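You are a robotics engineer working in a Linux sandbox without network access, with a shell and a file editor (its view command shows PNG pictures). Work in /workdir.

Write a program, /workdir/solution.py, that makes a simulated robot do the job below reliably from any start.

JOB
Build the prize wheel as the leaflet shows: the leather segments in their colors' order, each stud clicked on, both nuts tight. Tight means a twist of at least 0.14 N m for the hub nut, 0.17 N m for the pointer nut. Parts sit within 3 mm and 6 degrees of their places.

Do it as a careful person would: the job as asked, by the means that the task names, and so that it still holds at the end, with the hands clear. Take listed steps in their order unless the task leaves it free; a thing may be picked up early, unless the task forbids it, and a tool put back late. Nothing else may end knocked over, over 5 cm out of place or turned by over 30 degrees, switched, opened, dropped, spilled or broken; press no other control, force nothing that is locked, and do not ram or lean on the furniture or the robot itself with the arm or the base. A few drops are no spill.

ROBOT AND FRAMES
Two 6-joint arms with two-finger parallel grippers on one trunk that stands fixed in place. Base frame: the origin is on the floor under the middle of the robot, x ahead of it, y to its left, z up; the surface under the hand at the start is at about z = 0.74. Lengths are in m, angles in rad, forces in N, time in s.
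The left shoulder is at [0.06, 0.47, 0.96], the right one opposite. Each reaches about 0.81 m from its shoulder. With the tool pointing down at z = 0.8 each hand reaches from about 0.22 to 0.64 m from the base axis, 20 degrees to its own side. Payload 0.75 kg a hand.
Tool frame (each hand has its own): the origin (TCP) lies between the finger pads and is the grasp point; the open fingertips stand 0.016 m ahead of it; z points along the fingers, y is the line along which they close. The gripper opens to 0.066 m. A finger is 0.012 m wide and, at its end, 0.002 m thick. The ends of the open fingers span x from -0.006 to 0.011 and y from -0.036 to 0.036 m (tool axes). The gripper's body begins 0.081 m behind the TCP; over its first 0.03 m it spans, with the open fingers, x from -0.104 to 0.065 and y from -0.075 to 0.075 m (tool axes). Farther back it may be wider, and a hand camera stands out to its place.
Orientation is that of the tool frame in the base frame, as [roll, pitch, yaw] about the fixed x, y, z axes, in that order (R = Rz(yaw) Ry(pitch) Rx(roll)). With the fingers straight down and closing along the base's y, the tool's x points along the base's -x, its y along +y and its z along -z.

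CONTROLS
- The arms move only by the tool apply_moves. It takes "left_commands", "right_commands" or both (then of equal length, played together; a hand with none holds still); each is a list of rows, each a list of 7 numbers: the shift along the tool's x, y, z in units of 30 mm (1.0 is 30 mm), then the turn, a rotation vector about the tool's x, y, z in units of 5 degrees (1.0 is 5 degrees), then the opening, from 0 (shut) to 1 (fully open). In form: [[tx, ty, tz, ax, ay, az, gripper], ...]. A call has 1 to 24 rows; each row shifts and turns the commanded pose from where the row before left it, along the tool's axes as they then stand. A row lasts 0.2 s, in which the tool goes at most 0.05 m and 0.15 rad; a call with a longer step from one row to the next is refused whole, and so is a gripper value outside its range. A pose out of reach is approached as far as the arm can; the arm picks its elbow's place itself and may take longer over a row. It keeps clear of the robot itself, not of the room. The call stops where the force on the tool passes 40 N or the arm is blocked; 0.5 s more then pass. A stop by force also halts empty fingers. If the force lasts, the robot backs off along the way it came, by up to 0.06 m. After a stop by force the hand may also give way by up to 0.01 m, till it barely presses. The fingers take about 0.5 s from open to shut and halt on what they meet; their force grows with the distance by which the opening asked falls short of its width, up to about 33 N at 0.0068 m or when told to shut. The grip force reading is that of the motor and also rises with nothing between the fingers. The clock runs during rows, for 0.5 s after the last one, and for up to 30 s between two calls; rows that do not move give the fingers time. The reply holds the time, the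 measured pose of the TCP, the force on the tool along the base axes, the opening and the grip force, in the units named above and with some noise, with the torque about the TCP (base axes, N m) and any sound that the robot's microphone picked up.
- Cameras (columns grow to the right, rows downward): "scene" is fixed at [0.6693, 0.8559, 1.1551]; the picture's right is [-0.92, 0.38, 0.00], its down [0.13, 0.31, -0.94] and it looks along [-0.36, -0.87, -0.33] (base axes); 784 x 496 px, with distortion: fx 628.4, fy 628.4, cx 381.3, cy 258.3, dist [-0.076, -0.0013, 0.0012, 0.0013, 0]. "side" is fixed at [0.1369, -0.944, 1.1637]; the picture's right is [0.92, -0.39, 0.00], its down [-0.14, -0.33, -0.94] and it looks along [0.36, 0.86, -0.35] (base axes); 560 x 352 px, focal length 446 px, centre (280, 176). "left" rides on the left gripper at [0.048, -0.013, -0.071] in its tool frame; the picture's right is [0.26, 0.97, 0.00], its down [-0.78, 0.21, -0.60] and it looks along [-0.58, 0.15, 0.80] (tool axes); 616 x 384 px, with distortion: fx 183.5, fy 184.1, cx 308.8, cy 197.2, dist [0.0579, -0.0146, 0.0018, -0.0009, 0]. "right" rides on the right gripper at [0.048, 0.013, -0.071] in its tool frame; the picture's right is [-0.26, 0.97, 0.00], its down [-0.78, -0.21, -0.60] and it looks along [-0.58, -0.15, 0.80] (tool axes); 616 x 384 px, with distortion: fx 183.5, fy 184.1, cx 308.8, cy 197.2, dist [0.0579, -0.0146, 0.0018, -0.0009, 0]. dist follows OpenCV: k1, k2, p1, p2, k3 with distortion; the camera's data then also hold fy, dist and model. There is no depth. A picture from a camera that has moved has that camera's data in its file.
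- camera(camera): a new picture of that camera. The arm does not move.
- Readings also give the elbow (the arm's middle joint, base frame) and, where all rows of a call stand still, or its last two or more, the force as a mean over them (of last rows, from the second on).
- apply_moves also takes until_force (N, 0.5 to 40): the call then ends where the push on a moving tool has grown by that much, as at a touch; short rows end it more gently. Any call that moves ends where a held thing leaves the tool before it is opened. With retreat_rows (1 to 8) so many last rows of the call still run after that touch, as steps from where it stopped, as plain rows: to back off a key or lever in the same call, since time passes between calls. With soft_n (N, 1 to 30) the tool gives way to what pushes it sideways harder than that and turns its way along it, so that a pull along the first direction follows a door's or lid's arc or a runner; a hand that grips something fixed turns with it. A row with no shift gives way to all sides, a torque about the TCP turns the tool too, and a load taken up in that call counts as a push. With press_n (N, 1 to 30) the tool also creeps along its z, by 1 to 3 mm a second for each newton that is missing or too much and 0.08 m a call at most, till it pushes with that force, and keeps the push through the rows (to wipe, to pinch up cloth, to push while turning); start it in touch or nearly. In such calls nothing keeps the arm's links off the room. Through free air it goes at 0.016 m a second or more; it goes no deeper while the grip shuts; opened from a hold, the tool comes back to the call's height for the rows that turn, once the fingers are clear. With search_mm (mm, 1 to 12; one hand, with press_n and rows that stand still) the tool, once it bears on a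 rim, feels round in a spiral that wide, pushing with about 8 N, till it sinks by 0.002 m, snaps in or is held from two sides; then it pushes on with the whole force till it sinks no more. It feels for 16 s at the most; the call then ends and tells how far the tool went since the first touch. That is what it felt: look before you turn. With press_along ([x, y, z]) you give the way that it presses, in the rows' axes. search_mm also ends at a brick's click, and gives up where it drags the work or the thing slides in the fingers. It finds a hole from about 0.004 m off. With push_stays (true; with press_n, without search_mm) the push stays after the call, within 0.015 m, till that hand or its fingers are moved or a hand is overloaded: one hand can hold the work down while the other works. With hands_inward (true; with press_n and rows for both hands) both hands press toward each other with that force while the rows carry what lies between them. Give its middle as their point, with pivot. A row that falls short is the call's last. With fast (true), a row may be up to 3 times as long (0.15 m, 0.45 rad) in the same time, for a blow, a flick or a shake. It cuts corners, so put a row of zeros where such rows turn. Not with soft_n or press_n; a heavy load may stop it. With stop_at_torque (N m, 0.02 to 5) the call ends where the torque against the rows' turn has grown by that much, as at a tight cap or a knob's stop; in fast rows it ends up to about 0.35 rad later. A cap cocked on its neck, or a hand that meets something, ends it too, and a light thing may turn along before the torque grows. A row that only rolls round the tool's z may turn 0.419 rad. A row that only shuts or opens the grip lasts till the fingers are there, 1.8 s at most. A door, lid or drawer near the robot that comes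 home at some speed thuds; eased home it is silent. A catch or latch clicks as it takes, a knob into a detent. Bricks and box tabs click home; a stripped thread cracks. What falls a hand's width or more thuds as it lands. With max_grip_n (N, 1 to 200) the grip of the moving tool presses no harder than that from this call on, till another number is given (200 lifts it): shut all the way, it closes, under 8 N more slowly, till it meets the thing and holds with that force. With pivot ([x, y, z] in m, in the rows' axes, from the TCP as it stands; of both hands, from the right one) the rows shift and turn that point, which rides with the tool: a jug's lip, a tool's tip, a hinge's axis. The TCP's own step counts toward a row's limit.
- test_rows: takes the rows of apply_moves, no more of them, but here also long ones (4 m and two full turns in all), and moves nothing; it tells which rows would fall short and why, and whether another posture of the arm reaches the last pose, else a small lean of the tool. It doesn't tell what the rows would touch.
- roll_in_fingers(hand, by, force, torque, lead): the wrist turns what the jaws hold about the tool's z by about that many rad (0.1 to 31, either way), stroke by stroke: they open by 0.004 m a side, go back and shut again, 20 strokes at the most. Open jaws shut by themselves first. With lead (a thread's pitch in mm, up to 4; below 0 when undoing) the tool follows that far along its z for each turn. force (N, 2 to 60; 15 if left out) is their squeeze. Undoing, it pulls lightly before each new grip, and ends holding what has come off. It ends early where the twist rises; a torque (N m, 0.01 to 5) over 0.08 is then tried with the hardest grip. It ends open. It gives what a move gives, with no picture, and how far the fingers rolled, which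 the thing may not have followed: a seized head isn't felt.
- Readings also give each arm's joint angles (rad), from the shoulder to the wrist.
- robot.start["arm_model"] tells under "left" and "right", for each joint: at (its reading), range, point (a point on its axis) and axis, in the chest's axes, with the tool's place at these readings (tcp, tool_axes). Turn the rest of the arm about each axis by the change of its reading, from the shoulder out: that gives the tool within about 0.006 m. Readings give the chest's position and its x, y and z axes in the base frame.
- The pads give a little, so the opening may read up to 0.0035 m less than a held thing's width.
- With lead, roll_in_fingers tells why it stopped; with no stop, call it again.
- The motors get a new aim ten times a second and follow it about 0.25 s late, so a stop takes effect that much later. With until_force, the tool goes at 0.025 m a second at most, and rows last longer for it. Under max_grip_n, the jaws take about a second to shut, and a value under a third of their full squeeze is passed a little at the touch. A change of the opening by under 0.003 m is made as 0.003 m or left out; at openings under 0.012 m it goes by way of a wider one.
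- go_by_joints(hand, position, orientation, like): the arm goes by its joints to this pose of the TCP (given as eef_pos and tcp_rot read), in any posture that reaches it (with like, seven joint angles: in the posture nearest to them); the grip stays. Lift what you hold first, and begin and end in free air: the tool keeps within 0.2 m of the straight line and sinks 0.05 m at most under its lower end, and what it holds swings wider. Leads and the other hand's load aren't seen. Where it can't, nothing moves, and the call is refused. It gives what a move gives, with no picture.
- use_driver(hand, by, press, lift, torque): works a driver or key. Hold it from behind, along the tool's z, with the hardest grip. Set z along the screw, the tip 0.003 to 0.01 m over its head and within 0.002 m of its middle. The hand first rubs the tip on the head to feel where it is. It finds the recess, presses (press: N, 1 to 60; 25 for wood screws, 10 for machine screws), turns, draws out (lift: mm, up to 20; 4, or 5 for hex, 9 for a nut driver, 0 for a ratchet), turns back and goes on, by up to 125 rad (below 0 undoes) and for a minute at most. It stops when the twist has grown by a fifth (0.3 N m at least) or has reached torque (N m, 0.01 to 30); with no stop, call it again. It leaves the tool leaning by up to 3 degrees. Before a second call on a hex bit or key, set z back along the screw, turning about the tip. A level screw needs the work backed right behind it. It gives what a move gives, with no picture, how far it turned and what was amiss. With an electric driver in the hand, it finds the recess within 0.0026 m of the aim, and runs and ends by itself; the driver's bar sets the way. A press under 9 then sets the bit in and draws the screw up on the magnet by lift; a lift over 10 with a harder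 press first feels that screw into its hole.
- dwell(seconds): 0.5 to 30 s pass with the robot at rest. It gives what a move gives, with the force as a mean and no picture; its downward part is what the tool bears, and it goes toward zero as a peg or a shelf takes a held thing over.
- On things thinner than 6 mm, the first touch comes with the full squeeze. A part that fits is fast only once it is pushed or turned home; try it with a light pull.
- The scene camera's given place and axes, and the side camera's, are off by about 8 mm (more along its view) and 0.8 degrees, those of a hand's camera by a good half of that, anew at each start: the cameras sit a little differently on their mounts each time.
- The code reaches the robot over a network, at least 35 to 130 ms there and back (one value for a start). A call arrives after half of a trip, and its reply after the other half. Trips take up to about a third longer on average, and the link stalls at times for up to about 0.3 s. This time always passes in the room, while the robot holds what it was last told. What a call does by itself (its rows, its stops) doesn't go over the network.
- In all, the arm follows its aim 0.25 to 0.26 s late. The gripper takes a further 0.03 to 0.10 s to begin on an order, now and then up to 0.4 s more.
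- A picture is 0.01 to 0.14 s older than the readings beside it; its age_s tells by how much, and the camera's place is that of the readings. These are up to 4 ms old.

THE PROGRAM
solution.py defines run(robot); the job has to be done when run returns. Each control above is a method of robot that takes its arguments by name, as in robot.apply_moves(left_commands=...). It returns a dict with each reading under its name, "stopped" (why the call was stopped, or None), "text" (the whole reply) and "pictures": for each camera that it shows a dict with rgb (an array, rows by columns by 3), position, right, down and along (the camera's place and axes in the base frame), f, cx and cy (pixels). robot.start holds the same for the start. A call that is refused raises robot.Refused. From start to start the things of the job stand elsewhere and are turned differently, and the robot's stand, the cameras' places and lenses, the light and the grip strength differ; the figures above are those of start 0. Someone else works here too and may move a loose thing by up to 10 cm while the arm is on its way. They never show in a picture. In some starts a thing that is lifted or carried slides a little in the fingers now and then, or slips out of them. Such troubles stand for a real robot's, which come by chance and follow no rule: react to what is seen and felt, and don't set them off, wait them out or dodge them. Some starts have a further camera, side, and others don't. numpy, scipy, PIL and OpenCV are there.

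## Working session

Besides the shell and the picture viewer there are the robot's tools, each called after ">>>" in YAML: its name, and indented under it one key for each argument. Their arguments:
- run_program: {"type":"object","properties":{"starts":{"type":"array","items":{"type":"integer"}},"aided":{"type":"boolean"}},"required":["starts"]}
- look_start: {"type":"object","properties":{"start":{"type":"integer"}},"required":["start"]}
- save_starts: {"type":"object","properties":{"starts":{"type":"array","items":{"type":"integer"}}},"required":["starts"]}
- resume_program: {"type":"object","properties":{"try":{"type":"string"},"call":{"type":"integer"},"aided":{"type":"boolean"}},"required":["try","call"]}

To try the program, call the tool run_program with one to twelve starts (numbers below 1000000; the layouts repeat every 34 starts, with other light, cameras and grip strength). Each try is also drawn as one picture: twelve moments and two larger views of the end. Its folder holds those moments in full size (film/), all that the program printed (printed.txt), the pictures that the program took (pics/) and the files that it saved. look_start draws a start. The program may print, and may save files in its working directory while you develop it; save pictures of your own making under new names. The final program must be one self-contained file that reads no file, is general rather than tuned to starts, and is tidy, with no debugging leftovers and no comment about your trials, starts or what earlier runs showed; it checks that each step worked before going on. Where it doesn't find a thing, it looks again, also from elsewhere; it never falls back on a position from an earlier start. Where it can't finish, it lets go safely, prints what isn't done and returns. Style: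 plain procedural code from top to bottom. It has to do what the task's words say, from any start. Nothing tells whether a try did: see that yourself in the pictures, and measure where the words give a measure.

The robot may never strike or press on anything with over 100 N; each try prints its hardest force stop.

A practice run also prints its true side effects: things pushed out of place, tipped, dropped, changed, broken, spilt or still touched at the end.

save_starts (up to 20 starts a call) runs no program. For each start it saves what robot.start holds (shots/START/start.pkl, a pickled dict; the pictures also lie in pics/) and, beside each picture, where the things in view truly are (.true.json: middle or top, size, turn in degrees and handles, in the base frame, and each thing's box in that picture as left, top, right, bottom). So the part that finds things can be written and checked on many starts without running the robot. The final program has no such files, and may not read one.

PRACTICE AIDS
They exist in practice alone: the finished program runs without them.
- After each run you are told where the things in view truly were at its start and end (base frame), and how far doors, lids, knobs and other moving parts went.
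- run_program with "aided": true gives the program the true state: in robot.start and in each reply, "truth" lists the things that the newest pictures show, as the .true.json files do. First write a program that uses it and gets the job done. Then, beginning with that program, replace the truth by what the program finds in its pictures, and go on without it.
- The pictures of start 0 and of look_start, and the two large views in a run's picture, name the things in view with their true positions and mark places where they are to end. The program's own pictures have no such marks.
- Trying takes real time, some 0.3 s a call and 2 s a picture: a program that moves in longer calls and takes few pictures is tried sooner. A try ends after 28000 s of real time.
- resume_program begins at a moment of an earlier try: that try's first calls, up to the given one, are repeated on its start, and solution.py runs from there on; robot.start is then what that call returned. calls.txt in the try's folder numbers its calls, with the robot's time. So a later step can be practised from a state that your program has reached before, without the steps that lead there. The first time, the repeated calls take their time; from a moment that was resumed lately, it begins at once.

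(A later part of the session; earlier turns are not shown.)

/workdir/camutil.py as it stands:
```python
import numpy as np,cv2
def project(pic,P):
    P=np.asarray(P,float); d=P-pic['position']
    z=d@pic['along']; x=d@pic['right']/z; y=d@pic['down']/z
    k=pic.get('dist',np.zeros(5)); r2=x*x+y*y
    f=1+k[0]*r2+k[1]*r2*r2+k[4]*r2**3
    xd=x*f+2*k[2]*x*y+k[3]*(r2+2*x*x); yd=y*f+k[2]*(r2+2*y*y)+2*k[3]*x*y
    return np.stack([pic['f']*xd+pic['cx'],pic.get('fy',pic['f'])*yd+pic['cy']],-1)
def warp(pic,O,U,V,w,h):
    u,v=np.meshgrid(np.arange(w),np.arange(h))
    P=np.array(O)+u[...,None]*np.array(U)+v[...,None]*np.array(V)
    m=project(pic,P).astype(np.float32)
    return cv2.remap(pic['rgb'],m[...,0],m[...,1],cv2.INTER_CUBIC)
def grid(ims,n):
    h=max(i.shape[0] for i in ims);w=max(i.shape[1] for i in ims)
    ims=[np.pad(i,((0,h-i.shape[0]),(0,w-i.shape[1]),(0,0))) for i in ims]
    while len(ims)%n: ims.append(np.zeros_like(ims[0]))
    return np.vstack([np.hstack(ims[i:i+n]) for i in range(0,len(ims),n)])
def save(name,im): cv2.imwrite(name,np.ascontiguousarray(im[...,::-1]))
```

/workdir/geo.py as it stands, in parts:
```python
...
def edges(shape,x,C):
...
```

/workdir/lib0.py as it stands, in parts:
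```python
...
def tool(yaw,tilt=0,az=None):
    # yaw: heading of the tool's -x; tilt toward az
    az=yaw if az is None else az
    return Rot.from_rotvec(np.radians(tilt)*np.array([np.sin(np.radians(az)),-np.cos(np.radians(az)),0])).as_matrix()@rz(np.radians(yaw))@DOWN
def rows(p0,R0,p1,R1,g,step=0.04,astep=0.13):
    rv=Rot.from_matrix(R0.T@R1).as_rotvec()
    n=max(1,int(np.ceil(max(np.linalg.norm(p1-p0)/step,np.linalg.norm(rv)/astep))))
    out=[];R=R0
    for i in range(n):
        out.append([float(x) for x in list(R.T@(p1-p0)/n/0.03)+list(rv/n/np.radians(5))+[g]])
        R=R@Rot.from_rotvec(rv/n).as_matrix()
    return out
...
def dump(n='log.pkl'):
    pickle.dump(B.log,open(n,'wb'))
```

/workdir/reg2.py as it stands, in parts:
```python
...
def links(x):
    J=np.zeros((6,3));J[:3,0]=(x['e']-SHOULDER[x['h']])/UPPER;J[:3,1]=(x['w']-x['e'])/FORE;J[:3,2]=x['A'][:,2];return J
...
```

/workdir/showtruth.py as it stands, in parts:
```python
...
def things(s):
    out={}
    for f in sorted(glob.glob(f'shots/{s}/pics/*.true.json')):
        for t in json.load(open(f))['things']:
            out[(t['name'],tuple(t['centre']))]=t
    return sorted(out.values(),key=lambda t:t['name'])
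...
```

View /workdir/v/a.png

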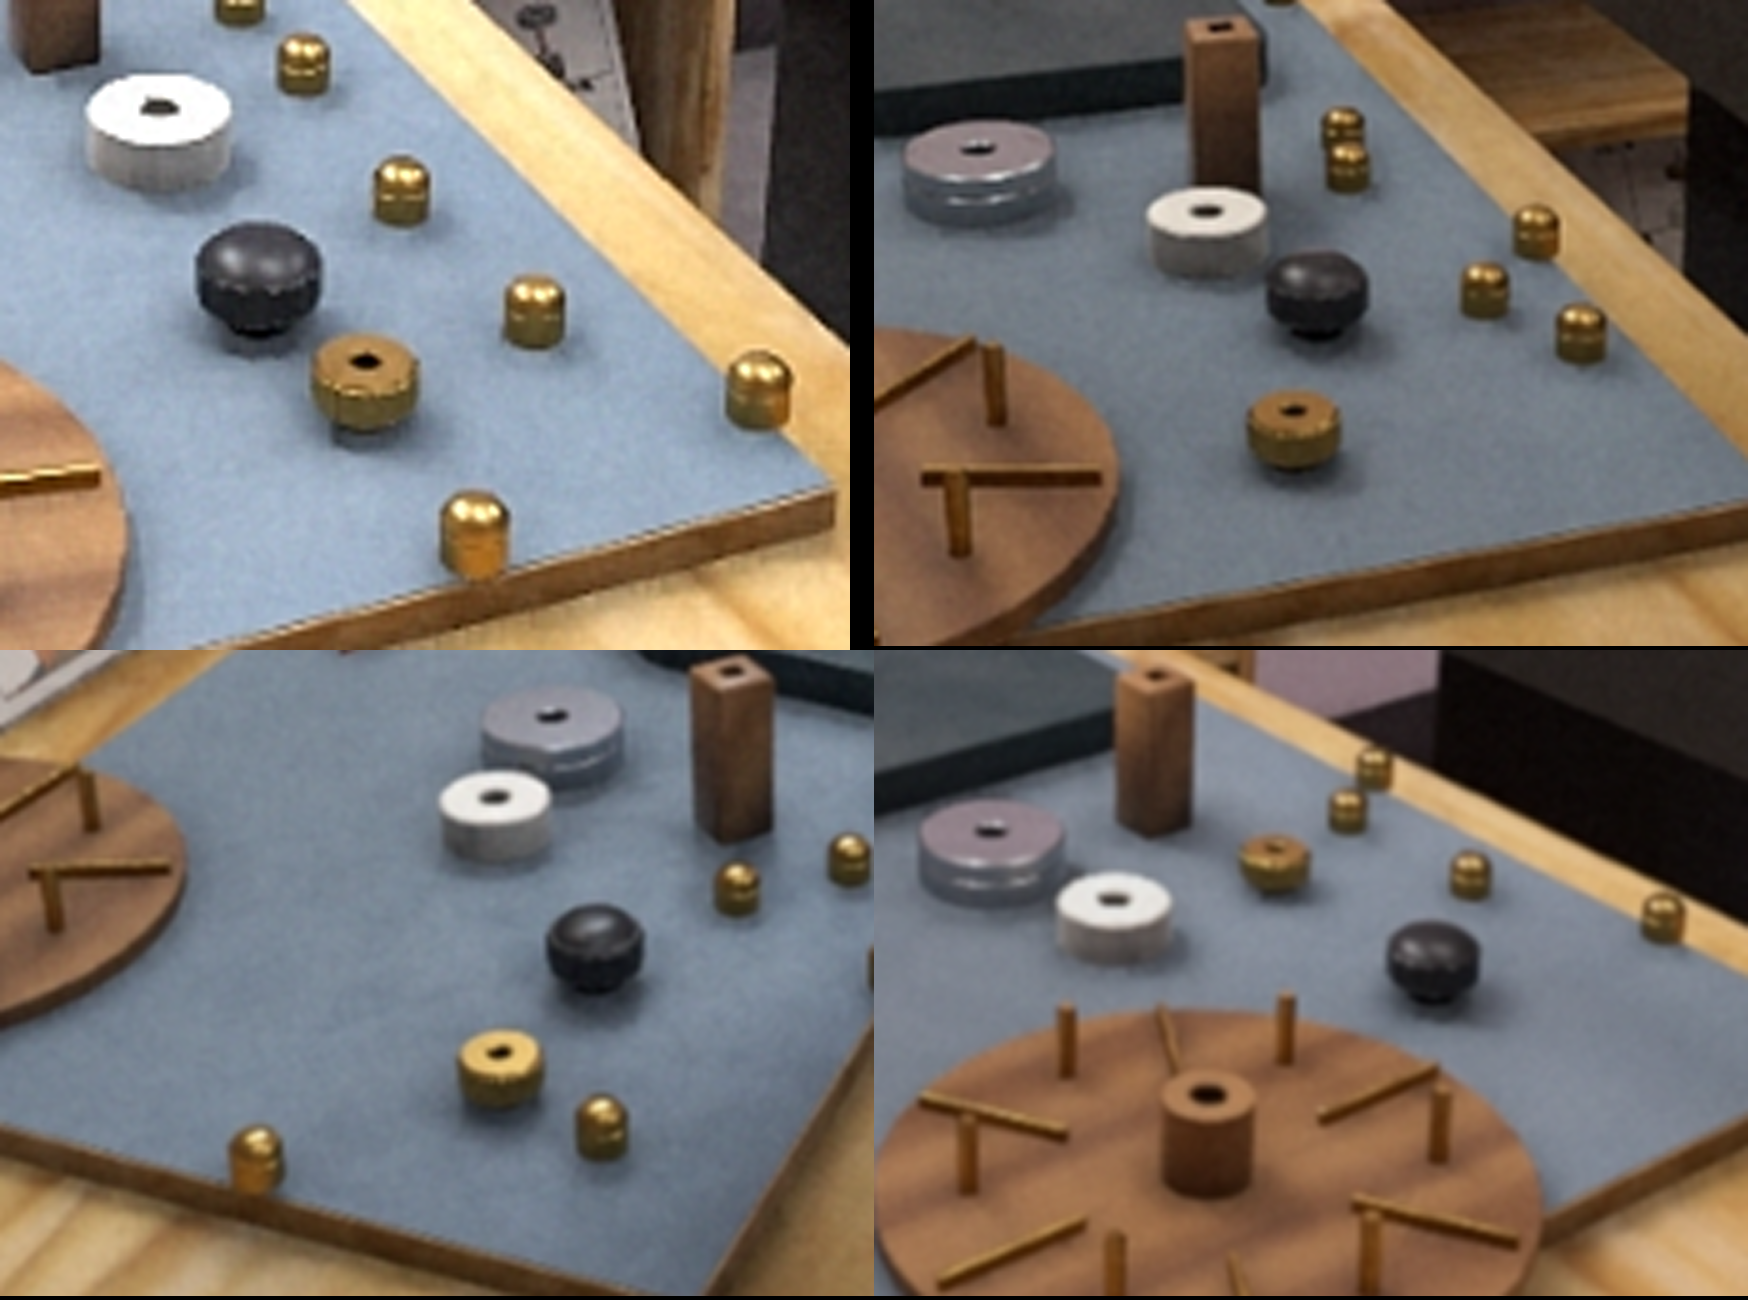

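```bash
mkdir -p /workdir/src && cd /workdir/src && cat > a_geometry.py <<'E'
"""Builds the prize wheel with two arms, guided by the two hand cameras.

A Kalman filter holds the places of all parts together with the errors of both arms. Every picture
refines it by fitting the parts' edges. Lengths are in metres, except that shapes are written in mm.
"""
import itertools
from types import SimpleNamespace as Record

import cv2
import numpy as np
from scipy.spatial import ConvexHull
from scipy.spatial.transform import Rotation

MM = 0.001
DEG = np.pi / 180
X, Y, Z = np.eye(3)


class Trouble(Exception):
    """A step did not work out."""


# ---------------------------------------------------------------- poses (4 x 4 matrices)

def pose(position=(0, 0, 0), rotation=np.eye(3)):
    result = np.eye(4)
    result[:3, :3], result[:3, 3] = rotation, position
    return result


def spin(vector):
    return cv2.Rodrigues(np.asarray(vector, float))[0]


def spin_vector(rotation):
    return Rotation.from_matrix(rotation).as_rotvec()


def inverse(frame):
    return pose(-frame[:3, 3] @ frame[:3, :3], frame[:3, :3].T)


def carry(frame, points):
    return np.asarray(points) @ frame[:3, :3].T + frame[:3, 3]


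def nudge(frame, step):
    """The frame shifted and turned by six numbers in its own axes."""
    return frame @ pose(step[:3], spin(step[3:]))


def gap(start, end):
    """The six numbers that nudge one frame onto another."""
    between = inverse(start) @ end
    return np.r_[between[:3, 3], spin_vector(between[:3, :3])]


def adjoint(frame):
    """Maps a small nudge of a frame to the same motion in the axes the frame is given in."""
    result = np.kron(np.eye(2), frame[:3, :3])
    result[:3, 3:] = np.cross(frame[:3, 3], frame[:3, :3].T).T
    return result


def raised(frame, height):
    return pose(height * Z) @ frame


def heading(vector):
    return np.arctan2(vector[1], vector[0])


def wrap(angle, period=2 * np.pi):
    return (angle + period / 2) % period - period / 2


def lean(frame):
    """The angle between a frame's z and the vertical."""
    return np.arccos(np.clip(frame[2, 2], -1, 1))


def norm(vector):
    return np.linalg.norm(vector, axis=-1)


# ---------------------------------------------------------------- shapes (mm)

def circle(radius, corners=24, x=0.0):
    angles = np.arange(corners) * 2 * np.pi / corners
    return np.c_[x + radius * np.cos(angles), radius * np.sin(angles)]


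def mirrored(half):
    return np.array(list(half) + [(x, -y) for x, y in reversed(half)], float)


def square(half, x=0.0):
    return mirrored([(x + half, half), (x - half, half)])


def rounded(outline, radius):
    points = []
    for before, corner, after in zip(np.roll(outline, 1, 0), outline, np.roll(outline, -1, 0)):
        first = heading(corner - before)
        bend = wrap(heading(after - corner) - first)
        centre = corner + spin(first * Z)[:2, :2] @ [-radius * np.tan(bend / 2), radius]
        points += [centre + radius * np.array([np.sin(a), -np.cos(a)]) for a in first + np.linspace(0, bend, 6)]
    return np.array(points)


def level(outline, height):
    return np.c_[outline, np.full(len(outline), height)]


def prism(outline, bottom, top):
    return np.vstack([level(outline, bottom), level(outline, top)])


def lathed(profile, corners=24):
    return np.vstack([level(circle(radius, corners), height) for radius, height in profile])


def solid(pieces, holes=(), width=0.0, symmetry=0):
    """A shape made of convex pieces, with the rims of its holes as further edges.

    width is the width at which it is gripped, symmetry the number of like turns (0 if round).
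    """
    hulls, ends, normals, sharp = [], [], [], []
    for points in pieces:
        points = np.asarray(points, float) * MM
        hull = ConvexHull(points)
        middle = (points.min(0) + points.max(0)) / 2
        hulls.append(Record(points=points[hull.vertices], planes=np.unique(hull.equations.round(7), axis=0),
                            middle=middle, radius=norm(points - middle).max()))
        for face, neighbours in enumerate(hull.neighbors):
            for corner, other in enumerate(neighbours):
                pair = hull.equations[[face, other], :3]
                if other > face and pair[0] @ pair[1] < 0.99999:
                    ends.append(points[np.delete(hull.simplices[face], corner)])
                    normals.append(pair)
                    sharp.append(pair[0] @ pair[1] < 0.6)
    for rim in holes:
        for edge in zip(rim * MM, np.roll(rim, 1, 0) * MM):
            ends.append(edge)
            normals.append([Z if rim[0, 2] > 0 else -Z] * 2)
            sharp.append(True)
    points = np.vstack([hull.points for hull in hulls])
    middle = (points.min(0) + points.max(0)) / 2
    return Record(hulls=hulls, ends=np.array(ends), normals=np.array(normals), sharp=np.array(sharp), points=points,
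                  middle=middle, radius=norm(points - middle).max(), height=points[:, 2].max(),
                  width=width * MM, symmetry=symmetry)


def bored(outline, height, hole, width, symmetry):
    return solid([prism(outline, 0, height)], [level(hole, height), level(hole, 0)], width, symmetry)


TABLE, MAT = 0.740, 0.752
MAT_SIZE = np.array([0.33, 0.84])
PIN_CIRCLE, POINTER_PIN = 66.3 * MM, 125.4 * MM
SEGMENT_ARC = [(91 * np.cos(a) - 66.3, 91 * np.sin(a)) for a in np.linspace(2, 28.1, 7) * DEG]
SHAPES = {
    'mat': solid([prism(mirrored([(165, 420), (-165, 420)]), 0, 12)], symmetry=2),
    'plinth': solid([prism(rounded(mirrored([(150, 25), (59.6, 95), (-95, 95)]), 19.7), 0, 19),
                     prism(circle(4.8, 12), 19, 79.2), prism(circle(2.1, 8), 79.2, 85.2),
                     prism(square(3.65, 125.4), 19, 87.3), prism(circle(2.1, 8, 125.4), 87.3, 96)], symmetry=1),
    'bush': bored(circle(19, 36), 16, circle(5.2), 38, 0),
    'disc': solid([prism(circle(93, 72), 0, 7.5), prism(circle(12.7), 7.5, 34)]
                  + [prism(circle(2.85, 10, 66.3), 7.5, 30) @ spin(k * 60 * DEG * Z) for k in range(6)]
                  + [prism(mirrored([(89.2, 1), (42.6, 1)]), 7.5, 11.8) @ spin((k * 60 + 30) * DEG * Z)
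                     for k in range(6)], [level(circle(5.3), 34)], 26, 6),
    'segment': bored(mirrored(SEGMENT_ARC + [(-31.3, 16.8)]), 14, circle(3.1, 16), 56, 1),
    'stud': solid([lathed([(7.5, 0), (7.5, 10), (6.9, 12.3), (5.3, 14.2), (2.9, 15.5), (0.5, 16)], 20)],
                  [level(circle(3.1, 12), 0)], 15),
    'cover': bored(circle(26, 36), 18, circle(5.5), 52, 0),
    'hub nut': solid([lathed([(8, 0), (8, 7)], 16), lathed([(15, 7), (15, 18), (11, 22), (4, 24)])], width=30),
    'post': bored(square(11), 60, square(4), 22, 4),
    'arrow': bored(mirrored([(58.7, 0.3), (29.7, 12), (-11.3, 11.55)]), 10, square(4), 23.5, 1),
    'pointer nut': solid([lathed([(7, 0), (7, 7)], 16), lathed([(12, 7), (12, 17)])], [level(circle(3), 17)], 24),
}
E
cat > b_arms.py <<'E'


# ---------------------------------------------------------------- the arms' kinematics

SIDES = {'left': -1, 'right': 1}
LINKS = np.array([np.hypot(0.0595, 0.3), 0.3, 0.1997])
KINK = np.arctan2(0.0595, 0.3)
JOINT_RANGE = np.array([[-1.5, -1.7, 0.3, -1.5, 0.15, -2.95], [1.9, 1.15, 3.0, 1.5, 2.1, 2.95]])


def chain(side, joints, links=LINKS):
    """The tool's pose from the shoulder, and the motions that its joints and link lengths cause."""
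    frame, motions, stretches = np.eye(4), [], []
    for axis, angle, link in ((side * Z, joints[0], None), (Y, joints[1] + KINK, 0), (Y, joints[2] - KINK, 1),
                              (side * Z, joints[3], None), (Y, joints[4], None), (side * Z, joints[5], 2)):
        motions.append(adjoint(frame)[:, 3:] @ axis)
        frame = frame @ pose(rotation=spin(axis * angle))
        if link is not None:
            stretches.append(np.r_[frame[:3, 2], 0, 0, 0])
            frame = frame @ pose(links[link] * Z)
    return frame, np.array(motions + stretches).T


def joints_for(side, tool, links=LINKS):
    """The joint angles that put the tool at a pose from the shoulder, with the elbow up."""
    wrist = tool[:3, 3] - links[2] * tool[:3, 2]
    bend = np.arccos(np.clip((wrist @ wrist - links[:2] @ links[:2]) / (2 * links[0] * links[1]), -1, 1))
    upper = np.arctan2(norm(wrist[:2]), wrist[2]) - heading(links[:2] @ [[1, 0], [np.cos(bend), np.sin(bend)]])
    rest = (spin(heading(wrist) * Z) @ spin((upper + bend) * Y)).T @ tool[:3, :3]
    return np.array([side * heading(wrist), upper - KINK, bend + KINK, side * heading(rest[:2, 2]),
                     np.arccos(np.clip(rest[2, 2], -1, 1)), side * np.arctan2(rest[2, 1], -rest[2, 0])])


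def tool_axes(yaw, tilt=0.0, toward=None):
    """The tool pointing down with its camera looking along yaw, its tip then swung toward a heading."""
    toward = yaw if toward is None else toward
    return spin(tilt * np.array([np.sin(toward), -np.cos(toward), 0])) @ spin(yaw * Z) @ np.diag([-1.0, 1, -1])


# ---------------------------------------------------------------- the estimate of arms and things

world = Record()


def begin_estimate():
    world.nodes, world.things, world.hands = [], {}, {}
    world.covariance = np.zeros((0, 0))
    for name, side in SIDES.items():
        shoulder = pose([0.06, -0.47 * side, 0.96])
        base = add_node(None, shoulder, np.r_[4 * MM, 3 * MM, 3 * MM, 0.005, 0.005, 0.003])
        hand = add_node(base, np.eye(4), np.r_[[0.012] * 3, [0.04] * 3, [3 * MM] * 3])
        hand.name, hand.side, hand.shoulder, hand.errors, hand.held = name, side, shoulder, np.zeros(9), None
        hand.wobble = add_node(hand, np.eye(4), WOBBLE)
        right, along = np.array([-0.2558 * side, 0.9667, 0]), np.array([-0.5762, -0.1525 * side, 0.803])
        axes = Rotation.from_matrix(np.c_[right, np.cross(along, right), along]).as_matrix()
        hand.mount = pose([0.0479, 0.0127 * side, -0.071], axes)
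        hand.camera = add_node(hand.wobble, hand.mount, np.r_[[4 * MM] * 3, [0.008] * 3])
        world.hands[name] = hand


WOBBLE = np.r_[[0.4 * MM] * 3, [0.0025] * 3]


def add_node(parent, local, doubt):
    """A frame that rides on its parent, with its own errors in the filter."""
    size = len(world.covariance)
    node = Record(parent=parent, local=local, slot=slice(size, size + len(doubt)), errors=None)
    world.covariance = np.pad(world.covariance, (0, len(doubt)))
    world.nodes.append(node)
    forget(node, doubt)
    return node


def forget(node, doubt):
    world.covariance[node.slot] = world.covariance[:, node.slot] = 0
    loosen(node, doubt)


def loosen(node, doubt):
    world.covariance[node.slot, node.slot] += np.diag(np.square(doubt))


def place(node):
    return np.eye(4) if node is None else place(node.parent) @ node.local


def sway(node):
    """How the filter's errors move a node, in base axes."""
    if node is None:
        return np.zeros((6, len(world.covariance)))
    result = sway(node.parent)
    if node.errors is None:
        result[:, node.slot] = adjoint(place(node))
    else:
        result[:, node.slot] = adjoint(place(node.parent)) @ node.motions
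    return result


def relative_sway(node, other):
    """How the filter's errors nudge a node as seen from another."""
    return adjoint(inverse(place(node))) @ (sway(node) - sway(other))


def pose_arm(hand):
    hand.local, hand.motions = chain(hand.side, hand.joints + hand.errors[:6], LINKS + hand.errors[6:])


def set_joints(hand, joints):
    hand.joints = joints
    hand.wobble.local = np.eye(4)
    forget(hand.wobble, WOBBLE)
    pose_arm(hand)


def correct(rows, misses):
    """The filter's update from measurements that are scaled to a noise of one."""
    spread = world.covariance @ rows.T
    gain = np.linalg.solve(rows @ spread + np.eye(len(rows)), spread.T).T
    world.covariance -= gain @ spread.T
    world.covariance = (world.covariance + world.covariance.T) / 2
    change = gain @ misses
    for node in world.nodes:
        if node.errors is None:
            node.local = nudge(node.local, change[node.slot])
        else:
            node.errors += change[node.slot]
            pose_arm(node)


def hang(node, parent):
    """From now on the node rides on another parent."""
    change = np.eye(len(world.covariance))
    change[node.slot] = relative_sway(node, parent)
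    world.covariance = change @ world.covariance @ change.T
    node.local, node.parent = inverse(place(parent)) @ place(node), parent


def add_thing(name, kind, frame, doubt):
    thing = add_node(None, frame, doubt)
    thing.name, thing.kind, thing.shape, thing.fitted = name, kind, SHAPES[kind], False
    world.things[name] = thing
    return thing
E
```

```text
(no output)
```

```bash
cd /workdir/src && python3 - <<'E'
s=open('b_arms.py').read()
s=s.replace('''def begin_estimate():''','''def tool_reading(reply, name):
    return pose(reply[name + '_eef_pos'], Rotation.from_euler('xyz', reply[name + '_tcp_rot']).as_matrix())


def camera_reading(picture):
    axes = Rotation.from_matrix(np.c_[picture['right'], picture['down'], picture['along']])
    return pose(picture['position'], axes.as_matrix())


def begin_estimate(start):''')
s=s.replace('''        right, along = np.array([-0.2558 * side, 0.9667, 0]), np.array([-0.5762, -0.1525 * side, 0.803])
        axes = Rotation.from_matrix(np.c_[right, np.cross(along, right), along]).as_matrix()
        hand.mount = pose([0.0479, 0.0127 * side, -0.071], axes)
''','''        hand.mount = inverse(tool_reading(start, name)) @ camera_reading(start['pictures'][name])
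''')
s=s.replace('''        world.hands[name] = hand
''','''        hand.opening = start[name + '_grip_width']
        set_joints(hand, joints_for(side, inverse(shoulder) @ tool_reading(start, name)))
        world.hands[name] = hand
''')
s=s.replace('''

WOBBLE = np.r_[[0.4 * MM] * 3, [0.0025] * 3]
''','').replace('''world = Record()
''','''WOBBLE = np.r_[[0.4 * MM] * 3, [0.0025] * 3]
world = Record()
''')
open('b_arms.py','w').write(s)
E
cat > c_edges.py <<'E'


# ---------------------------------------------------------------- fitting shapes to pictures

def make_view(hand, picture):
    """A picture without its distortion, with the arm's state when it was taken."""
    lens = np.array([[picture['f'], 0, picture['cx']], [0, picture.get('fy', picture['f']), picture['cy']], [0, 0, 1]])
    maps = cv2.initUndistortRectifyMap(lens, np.asarray(picture.get('dist', np.zeros(5)), float), None, lens,
                                       picture['rgb'].shape[1::-1], cv2.CV_32FC1)
    rgb = cv2.remap(picture['rgb'].astype(np.float32), *maps, cv2.INTER_CUBIC, borderMode=cv2.BORDER_REPLICATE)
    inside = cv2.remap(np.ones(rgb.shape[:2], np.uint8), *maps, cv2.INTER_NEAREST)
    tool = inverse(hand.shoulder) @ camera_reading(picture) @ inverse(hand.mount)
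    return Record(hand=hand, joints=joints_for(hand.side, tool), opening=hand.opening, lens=lens,
                  rgb=cv2.GaussianBlur(rgb, (0, 0), 0.5), inside=cv2.erode(inside, np.ones((5, 5)), borderValue=0) > 0,
                  colours=None)


def enter(view):
    """Puts the arm of the estimate where it was for a view."""
    set_joints(view.hand, view.joints)
    view.hand.opening = view.opening


def project(view, points):
    """The pixels of points that are given in the camera's axes."""
    return (points / np.maximum(points[..., 2:], 1e-3)) @ view.lens[:2].T


def finger_frames(tool, opening):
    return [tool @ pose(side * opening / 2 * Y, np.diag([1, side, 1])) for side in (1, -1)]


def blockers(view, skip=()):
    """The fingers and all known things, as shapes and frames in the camera's axes."""
    to_camera = inverse(place(view.hand.camera))
    found = [(FINGER, frame) for frame in finger_frames(inverse(view.hand.camera.local), view.opening)]
    return found + [(thing.shape, to_camera @ place(thing)) for thing in world.things.values() if thing not in skip]


def near_rays(eye, rays, ball):
    along = np.clip(rays @ (ball.middle - eye) / np.square(rays).sum(1), 0, 1)
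    return norm(eye + along[:, None] * rays - ball.middle) < ball.radius + 3 * MM


def hidden(points, bodies, margin):
    """Which points the bodies, grown by a margin, hide from the camera."""
    result = np.zeros(len(points), bool)
    for shape, frame in bodies:
        eye, rays = -frame[:3, 3] @ frame[:3, :3], points @ frame[:3, :3]
        if not near_rays(eye, rays, shape).any():
            continue
        for hull in shape.hulls:
            near = near_rays(eye, rays, hull)
            slope = rays[near] @ hull.planes[:, :3].T + 1e-12
            reach = (margin - hull.planes[:, 3] - hull.planes[:, :3] @ eye) / slope
            result[near] |= np.where(slope < 0, reach, 0).max(1) < np.where(slope > 0, reach, 1).min(1).clip(max=0.995)
    return result


def visible_edges(view, shape, frame, others):
    """Points along the edges of a shape that the view shows, and the edges' directions."""
    eye = -frame[:3, 3] @ frame[:3, :3]
    facing = np.einsum('ej,ekj->ek', eye - shape.ends[:, 0], shape.normals) > 0
    ends = shape.ends[(facing[:, 0] != facing[:, 1]) | (facing[:, 0] & shape.sharp)]
    span = ends[:, 1] - ends[:, 0]
    lengths = norm(np.cross(span, ends[:, 0] - eye)) / np.square(ends.mean(1) - eye).sum(1) * view.lens[0, 0]
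    totals = np.cumsum(lengths)
    stations = np.arange(0.5, totals[-1], max(1.5, totals[-1] / 600))
    edge = np.searchsorted(totals, stations)
    points = ends[edge, 1] - span[edge] * ((totals[edge] - stations) / lengths[edge])[:, None]
    seen = carry(frame, points)
    column, row = np.clip(project(view, seen).round(), 0, np.array(view.inside.shape[::-1]) - 1).astype(int).T
    keep = view.inside[row, column] & (seen[:, 2] > 0.02)
    keep[keep] = ~hidden(seen[keep], [(shape, frame)], -0.15 * MM)
    keep[keep] = ~hidden(seen[keep], others, 0.0)
    return points[keep], span[edge][keep], keep.mean() if len(keep) else 0.0


def find_edges(view, pixels, across, reach):
    """How far along `across` the picture has an edge near each pixel, and how strong it is."""
    steps = np.arange(-reach - 1, reach + 1.01, 0.5)
    line = pixels[:, None] + steps[:, None] * across[:, None]
    along = (across @ [[0, 1], [-1, 0]])[:, None]
    profile = sum(cv2.remap(view.rgb, (line + shift * along).astype(np.float32), None, cv2.INTER_CUBIC,
                            borderMode=cv2.BORDER_REPLICATE) for shift in (-0.8, 0, 0.8)) / 3
    slope = norm(profile[:, 2:] - profile[:, :-2])
    before, here, after = slope[:, :-2], slope[:, 1:-1], slope[:, 2:]
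    merit = ((here >= before) & (here > after)) * np.minimum(here, 40) * np.exp(-1.5 * (steps[2:-2] / reach) ** 2)
    best = np.arange(len(pixels)), merit.argmax(1)
    bend = np.minimum(before[best] - 2 * here[best] + after[best], -1e-6)
    offset = np.clip(0.25 * (before[best] - after[best]) / bend, -0.5, 0.5)
    return steps[2:-2][best[1]] + offset, here[best] * (merit[best] > 0)


def fit_shape(view, shape, frame, expected, doubt, others, reaches):
    """Moves a shape, given in the camera's axes, onto the picture's edges; doubt is expected's covariance."""
    stiffness = np.linalg.inv(doubt + 1e-12 * np.eye(6))
    for reach in reaches:
        points, spans, shown = visible_edges(view, shape, frame, others)
        if len(points) < 10:
            return None
        seen = carry(frame, points)
        pixels = project(view, seen)
        tangents = project(view, carry(frame, points + 1e-3 * spans)) - pixels
        across = tangents @ [[0, 1], [-1, 0]] / (norm(tangents)[:, None] + 1e-12)
        offsets, strengths = find_edges(view, pixels, across, reach)
        pull = (across @ view.lens[:2] - (across * pixels).sum(1)[:, None] * Z) / seen[:, 2:] @ frame[:3, :3]
        rows, step = np.c_[pull, np.cross(points, pull)], np.zeros(6)
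        for _ in range(4):
            weights = np.minimum(strengths / 20, 1) ** 2 / (1 + ((offsets - rows @ step) / (0.35 * reach)) ** 2)
            weights *= 1 / (0.3 * reach) ** 2 / (3 + len(points) / 40)
            step = np.linalg.solve(rows.T @ (rows * weights[:, None]) + stiffness,
                                   rows.T @ (weights * offsets) + stiffness @ gap(frame, expected))
        frame, offsets = nudge(frame, step), offsets - rows @ step
    packed = np.linalg.qr(np.c_[rows, offsets] * np.sqrt(weights)[:, None], mode='r')[:6]
    score = np.mean(np.minimum(strengths / 12, 1) / (1 + (offsets / 0.8) ** 4))
    return Record(frame=frame, rows=packed[:, :6], misses=packed[:, 6], score=score, shown=shown, count=len(points))


def absorb(view, thing, sighting):
    """Lets the filter learn from a fitted shape, unless it contradicts what is known."""
    camera = view.hand.camera
    rows = sighting.rows @ relative_sway(thing, camera)
    misses = sighting.misses - sighting.rows @ gap(sighting.frame, inverse(place(camera)) @ place(thing))
    surprise = misses @ np.linalg.solve(rows @ world.covariance @ rows.T + np.eye(6), misses)
    if surprise < 60:
        correct(rows, misses)
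    return surprise < 60


def track(view, thing, tries=1):
    """Fits a known thing where it is expected. Tells whether the view bears it out, or None if it can't tell."""
    expected = inverse(place(view.hand.camera)) @ place(thing)
    rows = relative_sway(thing, view.hand.camera)
    doubt = rows @ world.covariance @ rows.T
    others = blockers(view, [thing])
    points, _, shown = visible_edges(view, thing.shape, expected, others)
    if len(points) < 15 or shown < 0.2:
        return None
    sizes, axes = np.linalg.eigh(doubt)
    steps = (axes * np.sqrt(sizes.clip(0))).T[::-1]
    pixels = project(view, carry(expected, points))
    moves = [np.percentile(norm(project(view, carry(nudge(expected, step), points)) - pixels), 80) for step in steps]
    reaches = [reach for reach in (9, 6, 4) if reach < 2.5 * norm(moves)] + [3, 2, 1.5]
    starts = [expected] + [nudge(expected, way * steps[k]) for k in np.argsort(moves)[::-1] for way in (1.5, -1.5)]
    fits = [fit_shape(view, thing.shape, start, expected, doubt, others, reaches) for start in starts[:tries]]
    best = max(filter(None, fits), key=lambda fit: fit.score, default=None)
    thing.score = best.score if best else 0
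    return bool(best and best.score > 0.55 and absorb(view, thing, best))
E
cd .. && cat > dev.py <<'E'
import os,glob,pickle,sys
os.environ['OMP_NUM_THREADS']='1';os.environ['OPENBLAS_NUM_THREADS']='1'
exec(compile(''.join(open(f).read() for f in sorted(glob.glob('/workdir/src/*.py'))),'core','exec'))
cv2.setNumThreads(1)
from camutil import grid,save
np.set_printoptions(precision=3,suppress=True,linewidth=200)
START0=pickle.load(open('/workdir/shots/0/start.pkl','rb'))
def overlay(view,bodies,k=2,others=None,col=(0,255,0),im=None,gamma=1):
    if im is None: im=cv2.resize((255*(view.rgb.clip(0,255)/255)**gamma).astype(np.uint8),None,fx=k,fy=k,interpolation=cv2.INTER_CUBIC)
    for i,(shape,frame) in enumerate(bodies):
        p,_,_=visible_edges(view,shape,frame,bodies[:i]+bodies[i+1:] if others is None else others)
        for u in project(view,carry(frame,p)):
            a=np.round((u+0.5)*k-0.5).astype(int)
            if 0<=a[1]<im.shape[0] and 0<=a[0]<im.shape[1]: im[a[1],a[0]]=col
    return im
def logview(l):
    h=world.hands[l['cam']];h.opening=l['r'][l['cam']+'_grip_width'];return make_view(h,l['pic'])
E
cat > fitfinger.py <<'E'
from dev import *
begin_estimate(START0)
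views=[]
for s in (35,45,51,52,54,55,57,64):
    L=pickle.load(open(f'runs/008_start{s}/log.pkl','rb'))
    for h in SIDES:
        ls=[l for l in L if l['cam']==h];l=dict(ls[0]);l['pic']=dict(l['pic'],rgb=np.percentile([x['pic']['rgb'] for x in ls],70,axis=0))
        v=logview(l);v.s=s;views.append(v)
L=pickle.load(open('runs/006_start0/log.pkl','rb'))
for l in L[:6]: v=logview(l);v.s=0;views.append(v)
for v in views: v.hand=v.hand.name
pickle.dump([vars(v) for v in views],open('fingviews.pkl','wb'))
save('v/a.png',grid([(255*(v.rgb.clip(0,255)/255)**0.6).astype(np.uint8)[100:] for v in views[:8]+views[-1:]],3))
E
python3 fitfinger.py
```

```text
(no output)
```

View /workdir/v/a.png

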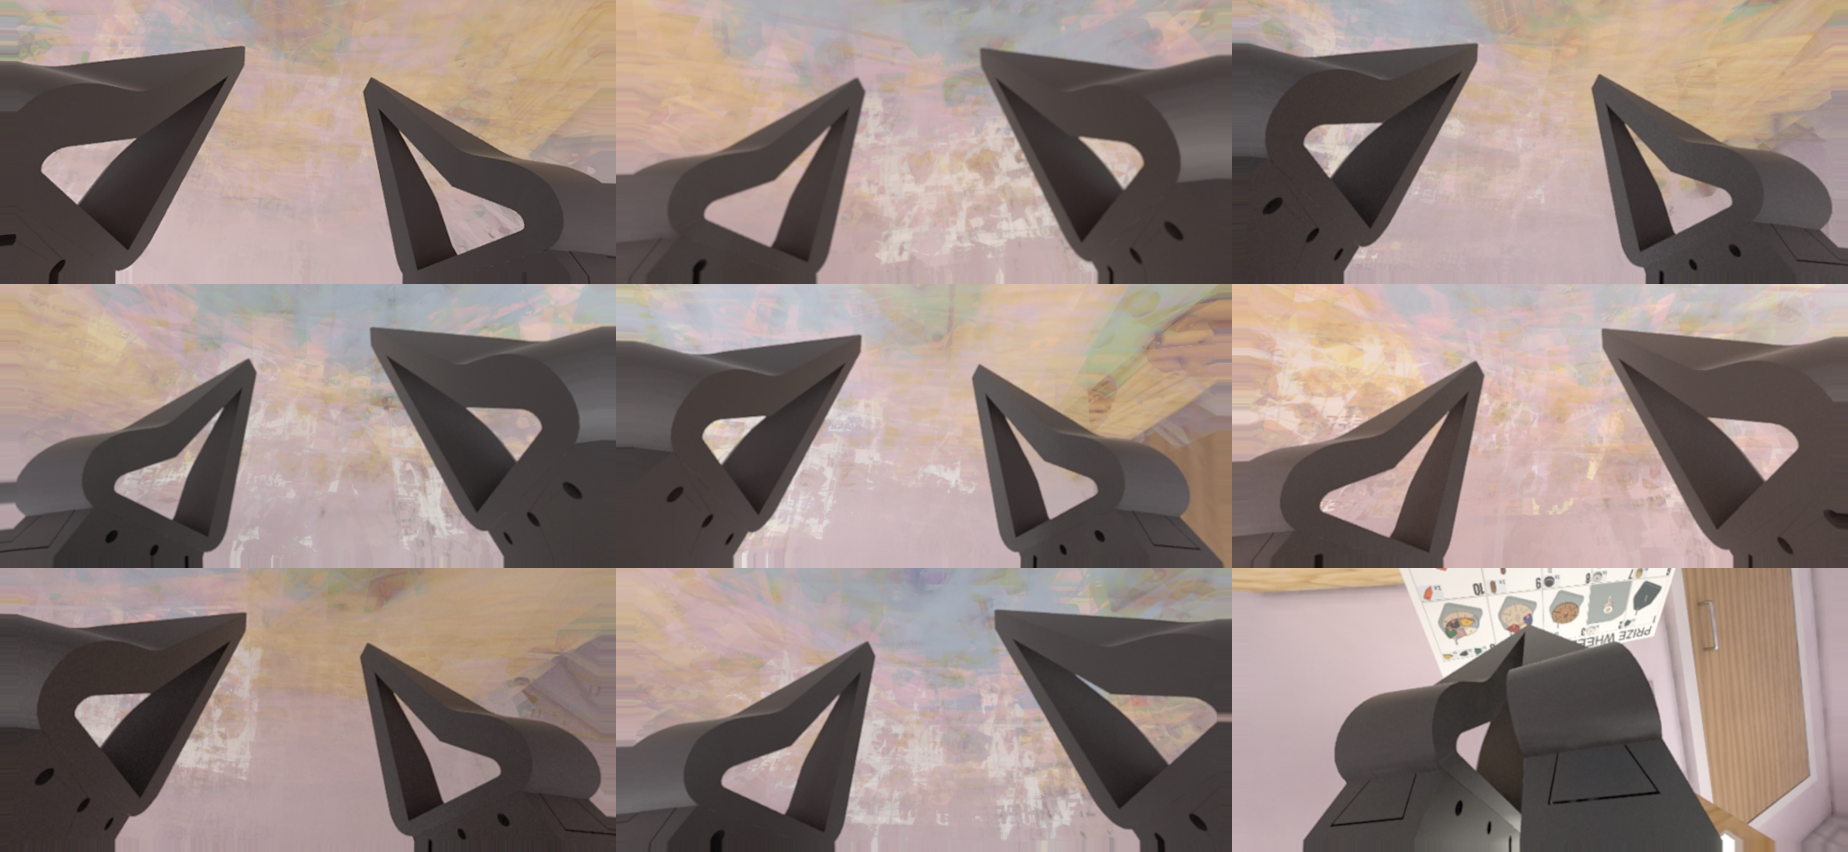

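```bash
cd /workdir && cat > fitfinger2.py <<'E'
from dev import *
from scipy.optimize import least_squares
import reg
begin_estimate(START0)
V=[Record(**v) for v in pickle.load(open('fingviews.pkl','rb'))]
KIN={(35,'left'):(.7,1,1),(35,'right'):(.3,3.2,-.4),(45,'left'):(1.4,2.4,-4.2),(45,'right'):(.8,-.7,-3.7),(51,'left'):(5.6,2.2,-4),(51,'right'):(-.4,.2,.7),(52,'left'):(2,.3,-2.3),(52,'right'):(-.8,-3.7,-.2),(54,'left'):(-2.8,1.1,0),(54,'right'):(7,2.2,-.5),(55,'left'):(-1.4,3.5,1.6),(55,'right'):(4.3,-.5,-4.2),(57,'left'):(2.8,-3.7,-4.5),(57,'right'):(-.9,-4.4,-1.8),(64,'left'):(1.2,2.2,-1.1),(64,'right'):(-.9,3.6,3.2)}
keys=sorted({(v.s,v.hand) for v in V})
for v in V:
    g=v.rgb.max(2);m=(g<(85 if v.s else 110)).astype(np.uint8);m[:110]=0
    cs,_=cv2.findContours(m,cv2.RETR_EXTERNAL,cv2.CHAIN_APPROX_NONE);c=np.vstack([c[:,0] for c in cs if len(c)>300]).astype(float)
    gs=cv2.GaussianBlur(g,(0,0),1.);gx,gy=cv2.Sobel(gs,cv2.CV_32F,1,0),cv2.Sobel(gs,cv2.CV_32F,0,1)
    i=c.astype(int);n=np.c_[gx[i[:,1],i[:,0]],gy[i[:,1],i[:,0]]];ok=cv2.erode(v.inside.astype(np.uint8),np.ones((7,7)),borderValue=0)[i[:,1],i[:,0]]>0;ok&=norm(n)>60
    c,n=c[ok][::4],n[ok][::4];n=n/norm(n)[:,None];o,s=find_edges(v,c,n,3);v.pts=(c+o[:,None]*n)[s>25]
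P0=dict(x0=-4,x1=5,y0=0.5,xa=-25,xb=16,yi=7.5,ya=20,yb=22,xo=12,cx=16,cz=-52,r=9.5,ci=6,co=25,ba=-25,bb=22,bi=8,bo=28,bz=-59,bb2=28,ba2=-25,bi2=14)
def pieces(p):
    p=Record(**dict(zip(P0,p)))
    blade=[(p.x0,p.y0,16),(p.x1,p.y0,16),(p.x0,p.y0+2,16),(p.x1,p.y0+2,16),(p.xa,p.yi,-57),(p.xb,p.yi,-57),(p.xa,p.ya,-57),(p.xo,p.yb,-57)]
    c=circle(p.r,12)+[p.cx,p.cz];bul=[(x,y,z) for x,z in c for y in (p.ci+(z-p.cz)*(p.y0-p.yi)/73,p.co)]
    base=[(x,y,p.bz) for x in(p.ba,p.bb) for y in(p.bi,p.bo)]+[(x,y,-75) for x in(p.ba2,p.bb2) for y in(p.bi2,p.bo)]
    return [np.array(a,float)*MM for a in(blade,bul,base)]
def cam(v,m):
    T=world.hands[v.hand].mount.copy();T[:3,3]+=m[:3]*MM;T[:3,:3]=spin(m[3:]*MM)@T[:3,:3];return inverse(T)
def polys(v,pc,m):
    out=[]
    for F in finger_frames(cam(v,m),v.opening):
        for a in pc:
            u=project(v,carry(F,a));out.append(u[cv2.convexHull(u.astype(np.float32),returnPoints=False)[:,0]])
    return out
def res(v,pc,m):
    D=[]
    for u in polys(v,pc,m):
        e=np.roll(u,-1,0)-u;n=e[:,::-1]*[1,-1]/norm(e)[:,None];D.append((v.pts@n.T-(u*n).sum(1)).max(1))
    D=np.array(D);w=np.array([1,.3,.08,1,.3,.08])[D.argmin(0)]
    return D.min(0)*w
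npar=len(P0)
def f(x):
    pc=pieces(x[:npar]);M=x[npar:].reshape(-1,6);r=[]
    for v in V: r.append(res(v,pc,M[keys.index((v.s,v.hand))]))
    for k,m in zip(keys,M): r.append(np.r_[(m[:3]-KIN[k])/1.5 if k in KIN else m[:3]/5,m[3:]/9])
    r.append((x[:npar]-np.array(list(P0.values())))/8)
    return np.concatenate(r)
x=np.r_[list(P0.values()),np.concatenate([np.r_[KIN.get(k,(-5,3,-3)),0,0,0] for k in keys])]
for fs in (3,0.5): x=least_squares(f,x,loss='soft_l1',f_scale=fs,max_nfev=25).x
print(dict(zip(P0,x[:npar].round(1).tolist())));M=x[npar:].reshape(-1,6)
for k,m in zip(keys,M): print(k,m.round(1),KIN.get(k))
print(np.median(abs(f(x))))
ims=[]
for v in V[:5]+V[-6::2]+V[-1:]:
    im=(255*(v.rgb.clip(0,255)/255)**0.6).astype(np.uint8)
    for u in polys(v,pieces(x[:npar]),M[keys.index((v.s,v.hand))]): cv2.polylines(im,[(u*16).astype(np.int32)],True,(0,255,0),1,cv2.LINE_AA,4)
    ims.append(im[100:])
save('v/a.png',grid(ims,3))
E
time python3 fitfinger2.py
```

```text
{'x0': -1.2, 'x1': 8.9, 'y0': 0.1, 'xa': -27.1, 'xb': 1.9, 'yi': 7.2, 'ya': 11.8, 'yb': 28.7, 'xo': 25.0, 'cx': 17.5, 'cz': -49.7, 'r': 10.2, 'ci': 7.8, 'co': 26.9, 'ba': -33.1, 'bb': 20.4, 'bi': 19.5, 'bo': 23.9, 'bz': -63.5, 'bb2': 32.1, 'ba2': -31.0, 'bi2': 14.7}
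(0, 'right') [-3.1  4.2 -1.7 -3.6  4.7  7.9] None
(35, 'left') [ 1.1  0.8  0.3 -2.2 -0.4 -0.8] (0.7, 1, 1)
(35, 'right') [ 0.9  3.8 -0.   4.2  3.  -5.1] (0.3, 3.2, -0.4)
(45, 'left') [ 1.3  1.3 -3.5 -3.8  1.6 -5. ] (1.4, 2.4, -4.2)
(45, 'right') [ 1.   0.3 -2.2  1.2 -1.4  7.7] (0.8, -0.7, -3.7)
(51, 'left') [ 4.9  1.6 -4.7  0.1 10.5 -8. ] (5.6, 2.2, -4)
(51, 'right') [-0.1  1.3  1.5 -1.8 -1.8  7.8] (-0.4, 0.2, 0.7)
(52, 'left') [ 1.6  1.1 -3.3 -3.9  1.9 -2.9] (2, 0.3, -2.3)
(52, 'right') [  5.2   2.1 -18.9 -19.7  -2.8  10.1] (-0.8, -3.7, -0.2)
(54, 'left') [-2.9  0.2 -0.2 -0.7  6.4 -8.8] (-2.8, 1.1, 0)
(54, 'right') [ 6.7  2.4 -1.5  0.8 -0.9  7.6] (7, 2.2, -0.5)
(55, 'left') [  5.4   0.9 -23.   18.5  -3.6  -8.1] (-1.4, 3.5, 1.6)
(55, 'right') [ 4.4  1.4 -3.3 -0.3  7.5  9.4] (4.3, -0.5, -4.2)
(57, 'left') [ 3.  -4.  -3.9 -4.1  2.4 -1.4] (2.8, -3.7, -4.5)
(57, 'right') [-0.2 -3.4 -1.   2.   6.7  6. ] (-0.9, -4.4, -1.8)
(64, 'left') [ 0.9  2.2 -1.5 -7.9 -1.4  1.1] (1.2, 2.2, -1.1)
(64, 'right') [-0.9  3.4  2.8 -2.  -4.5  5.2] (-0.9, 3.6, 3.2)
0.22614479743191396
real	0m52.026s
user	0m51.596s
sys	0m0.268s
```

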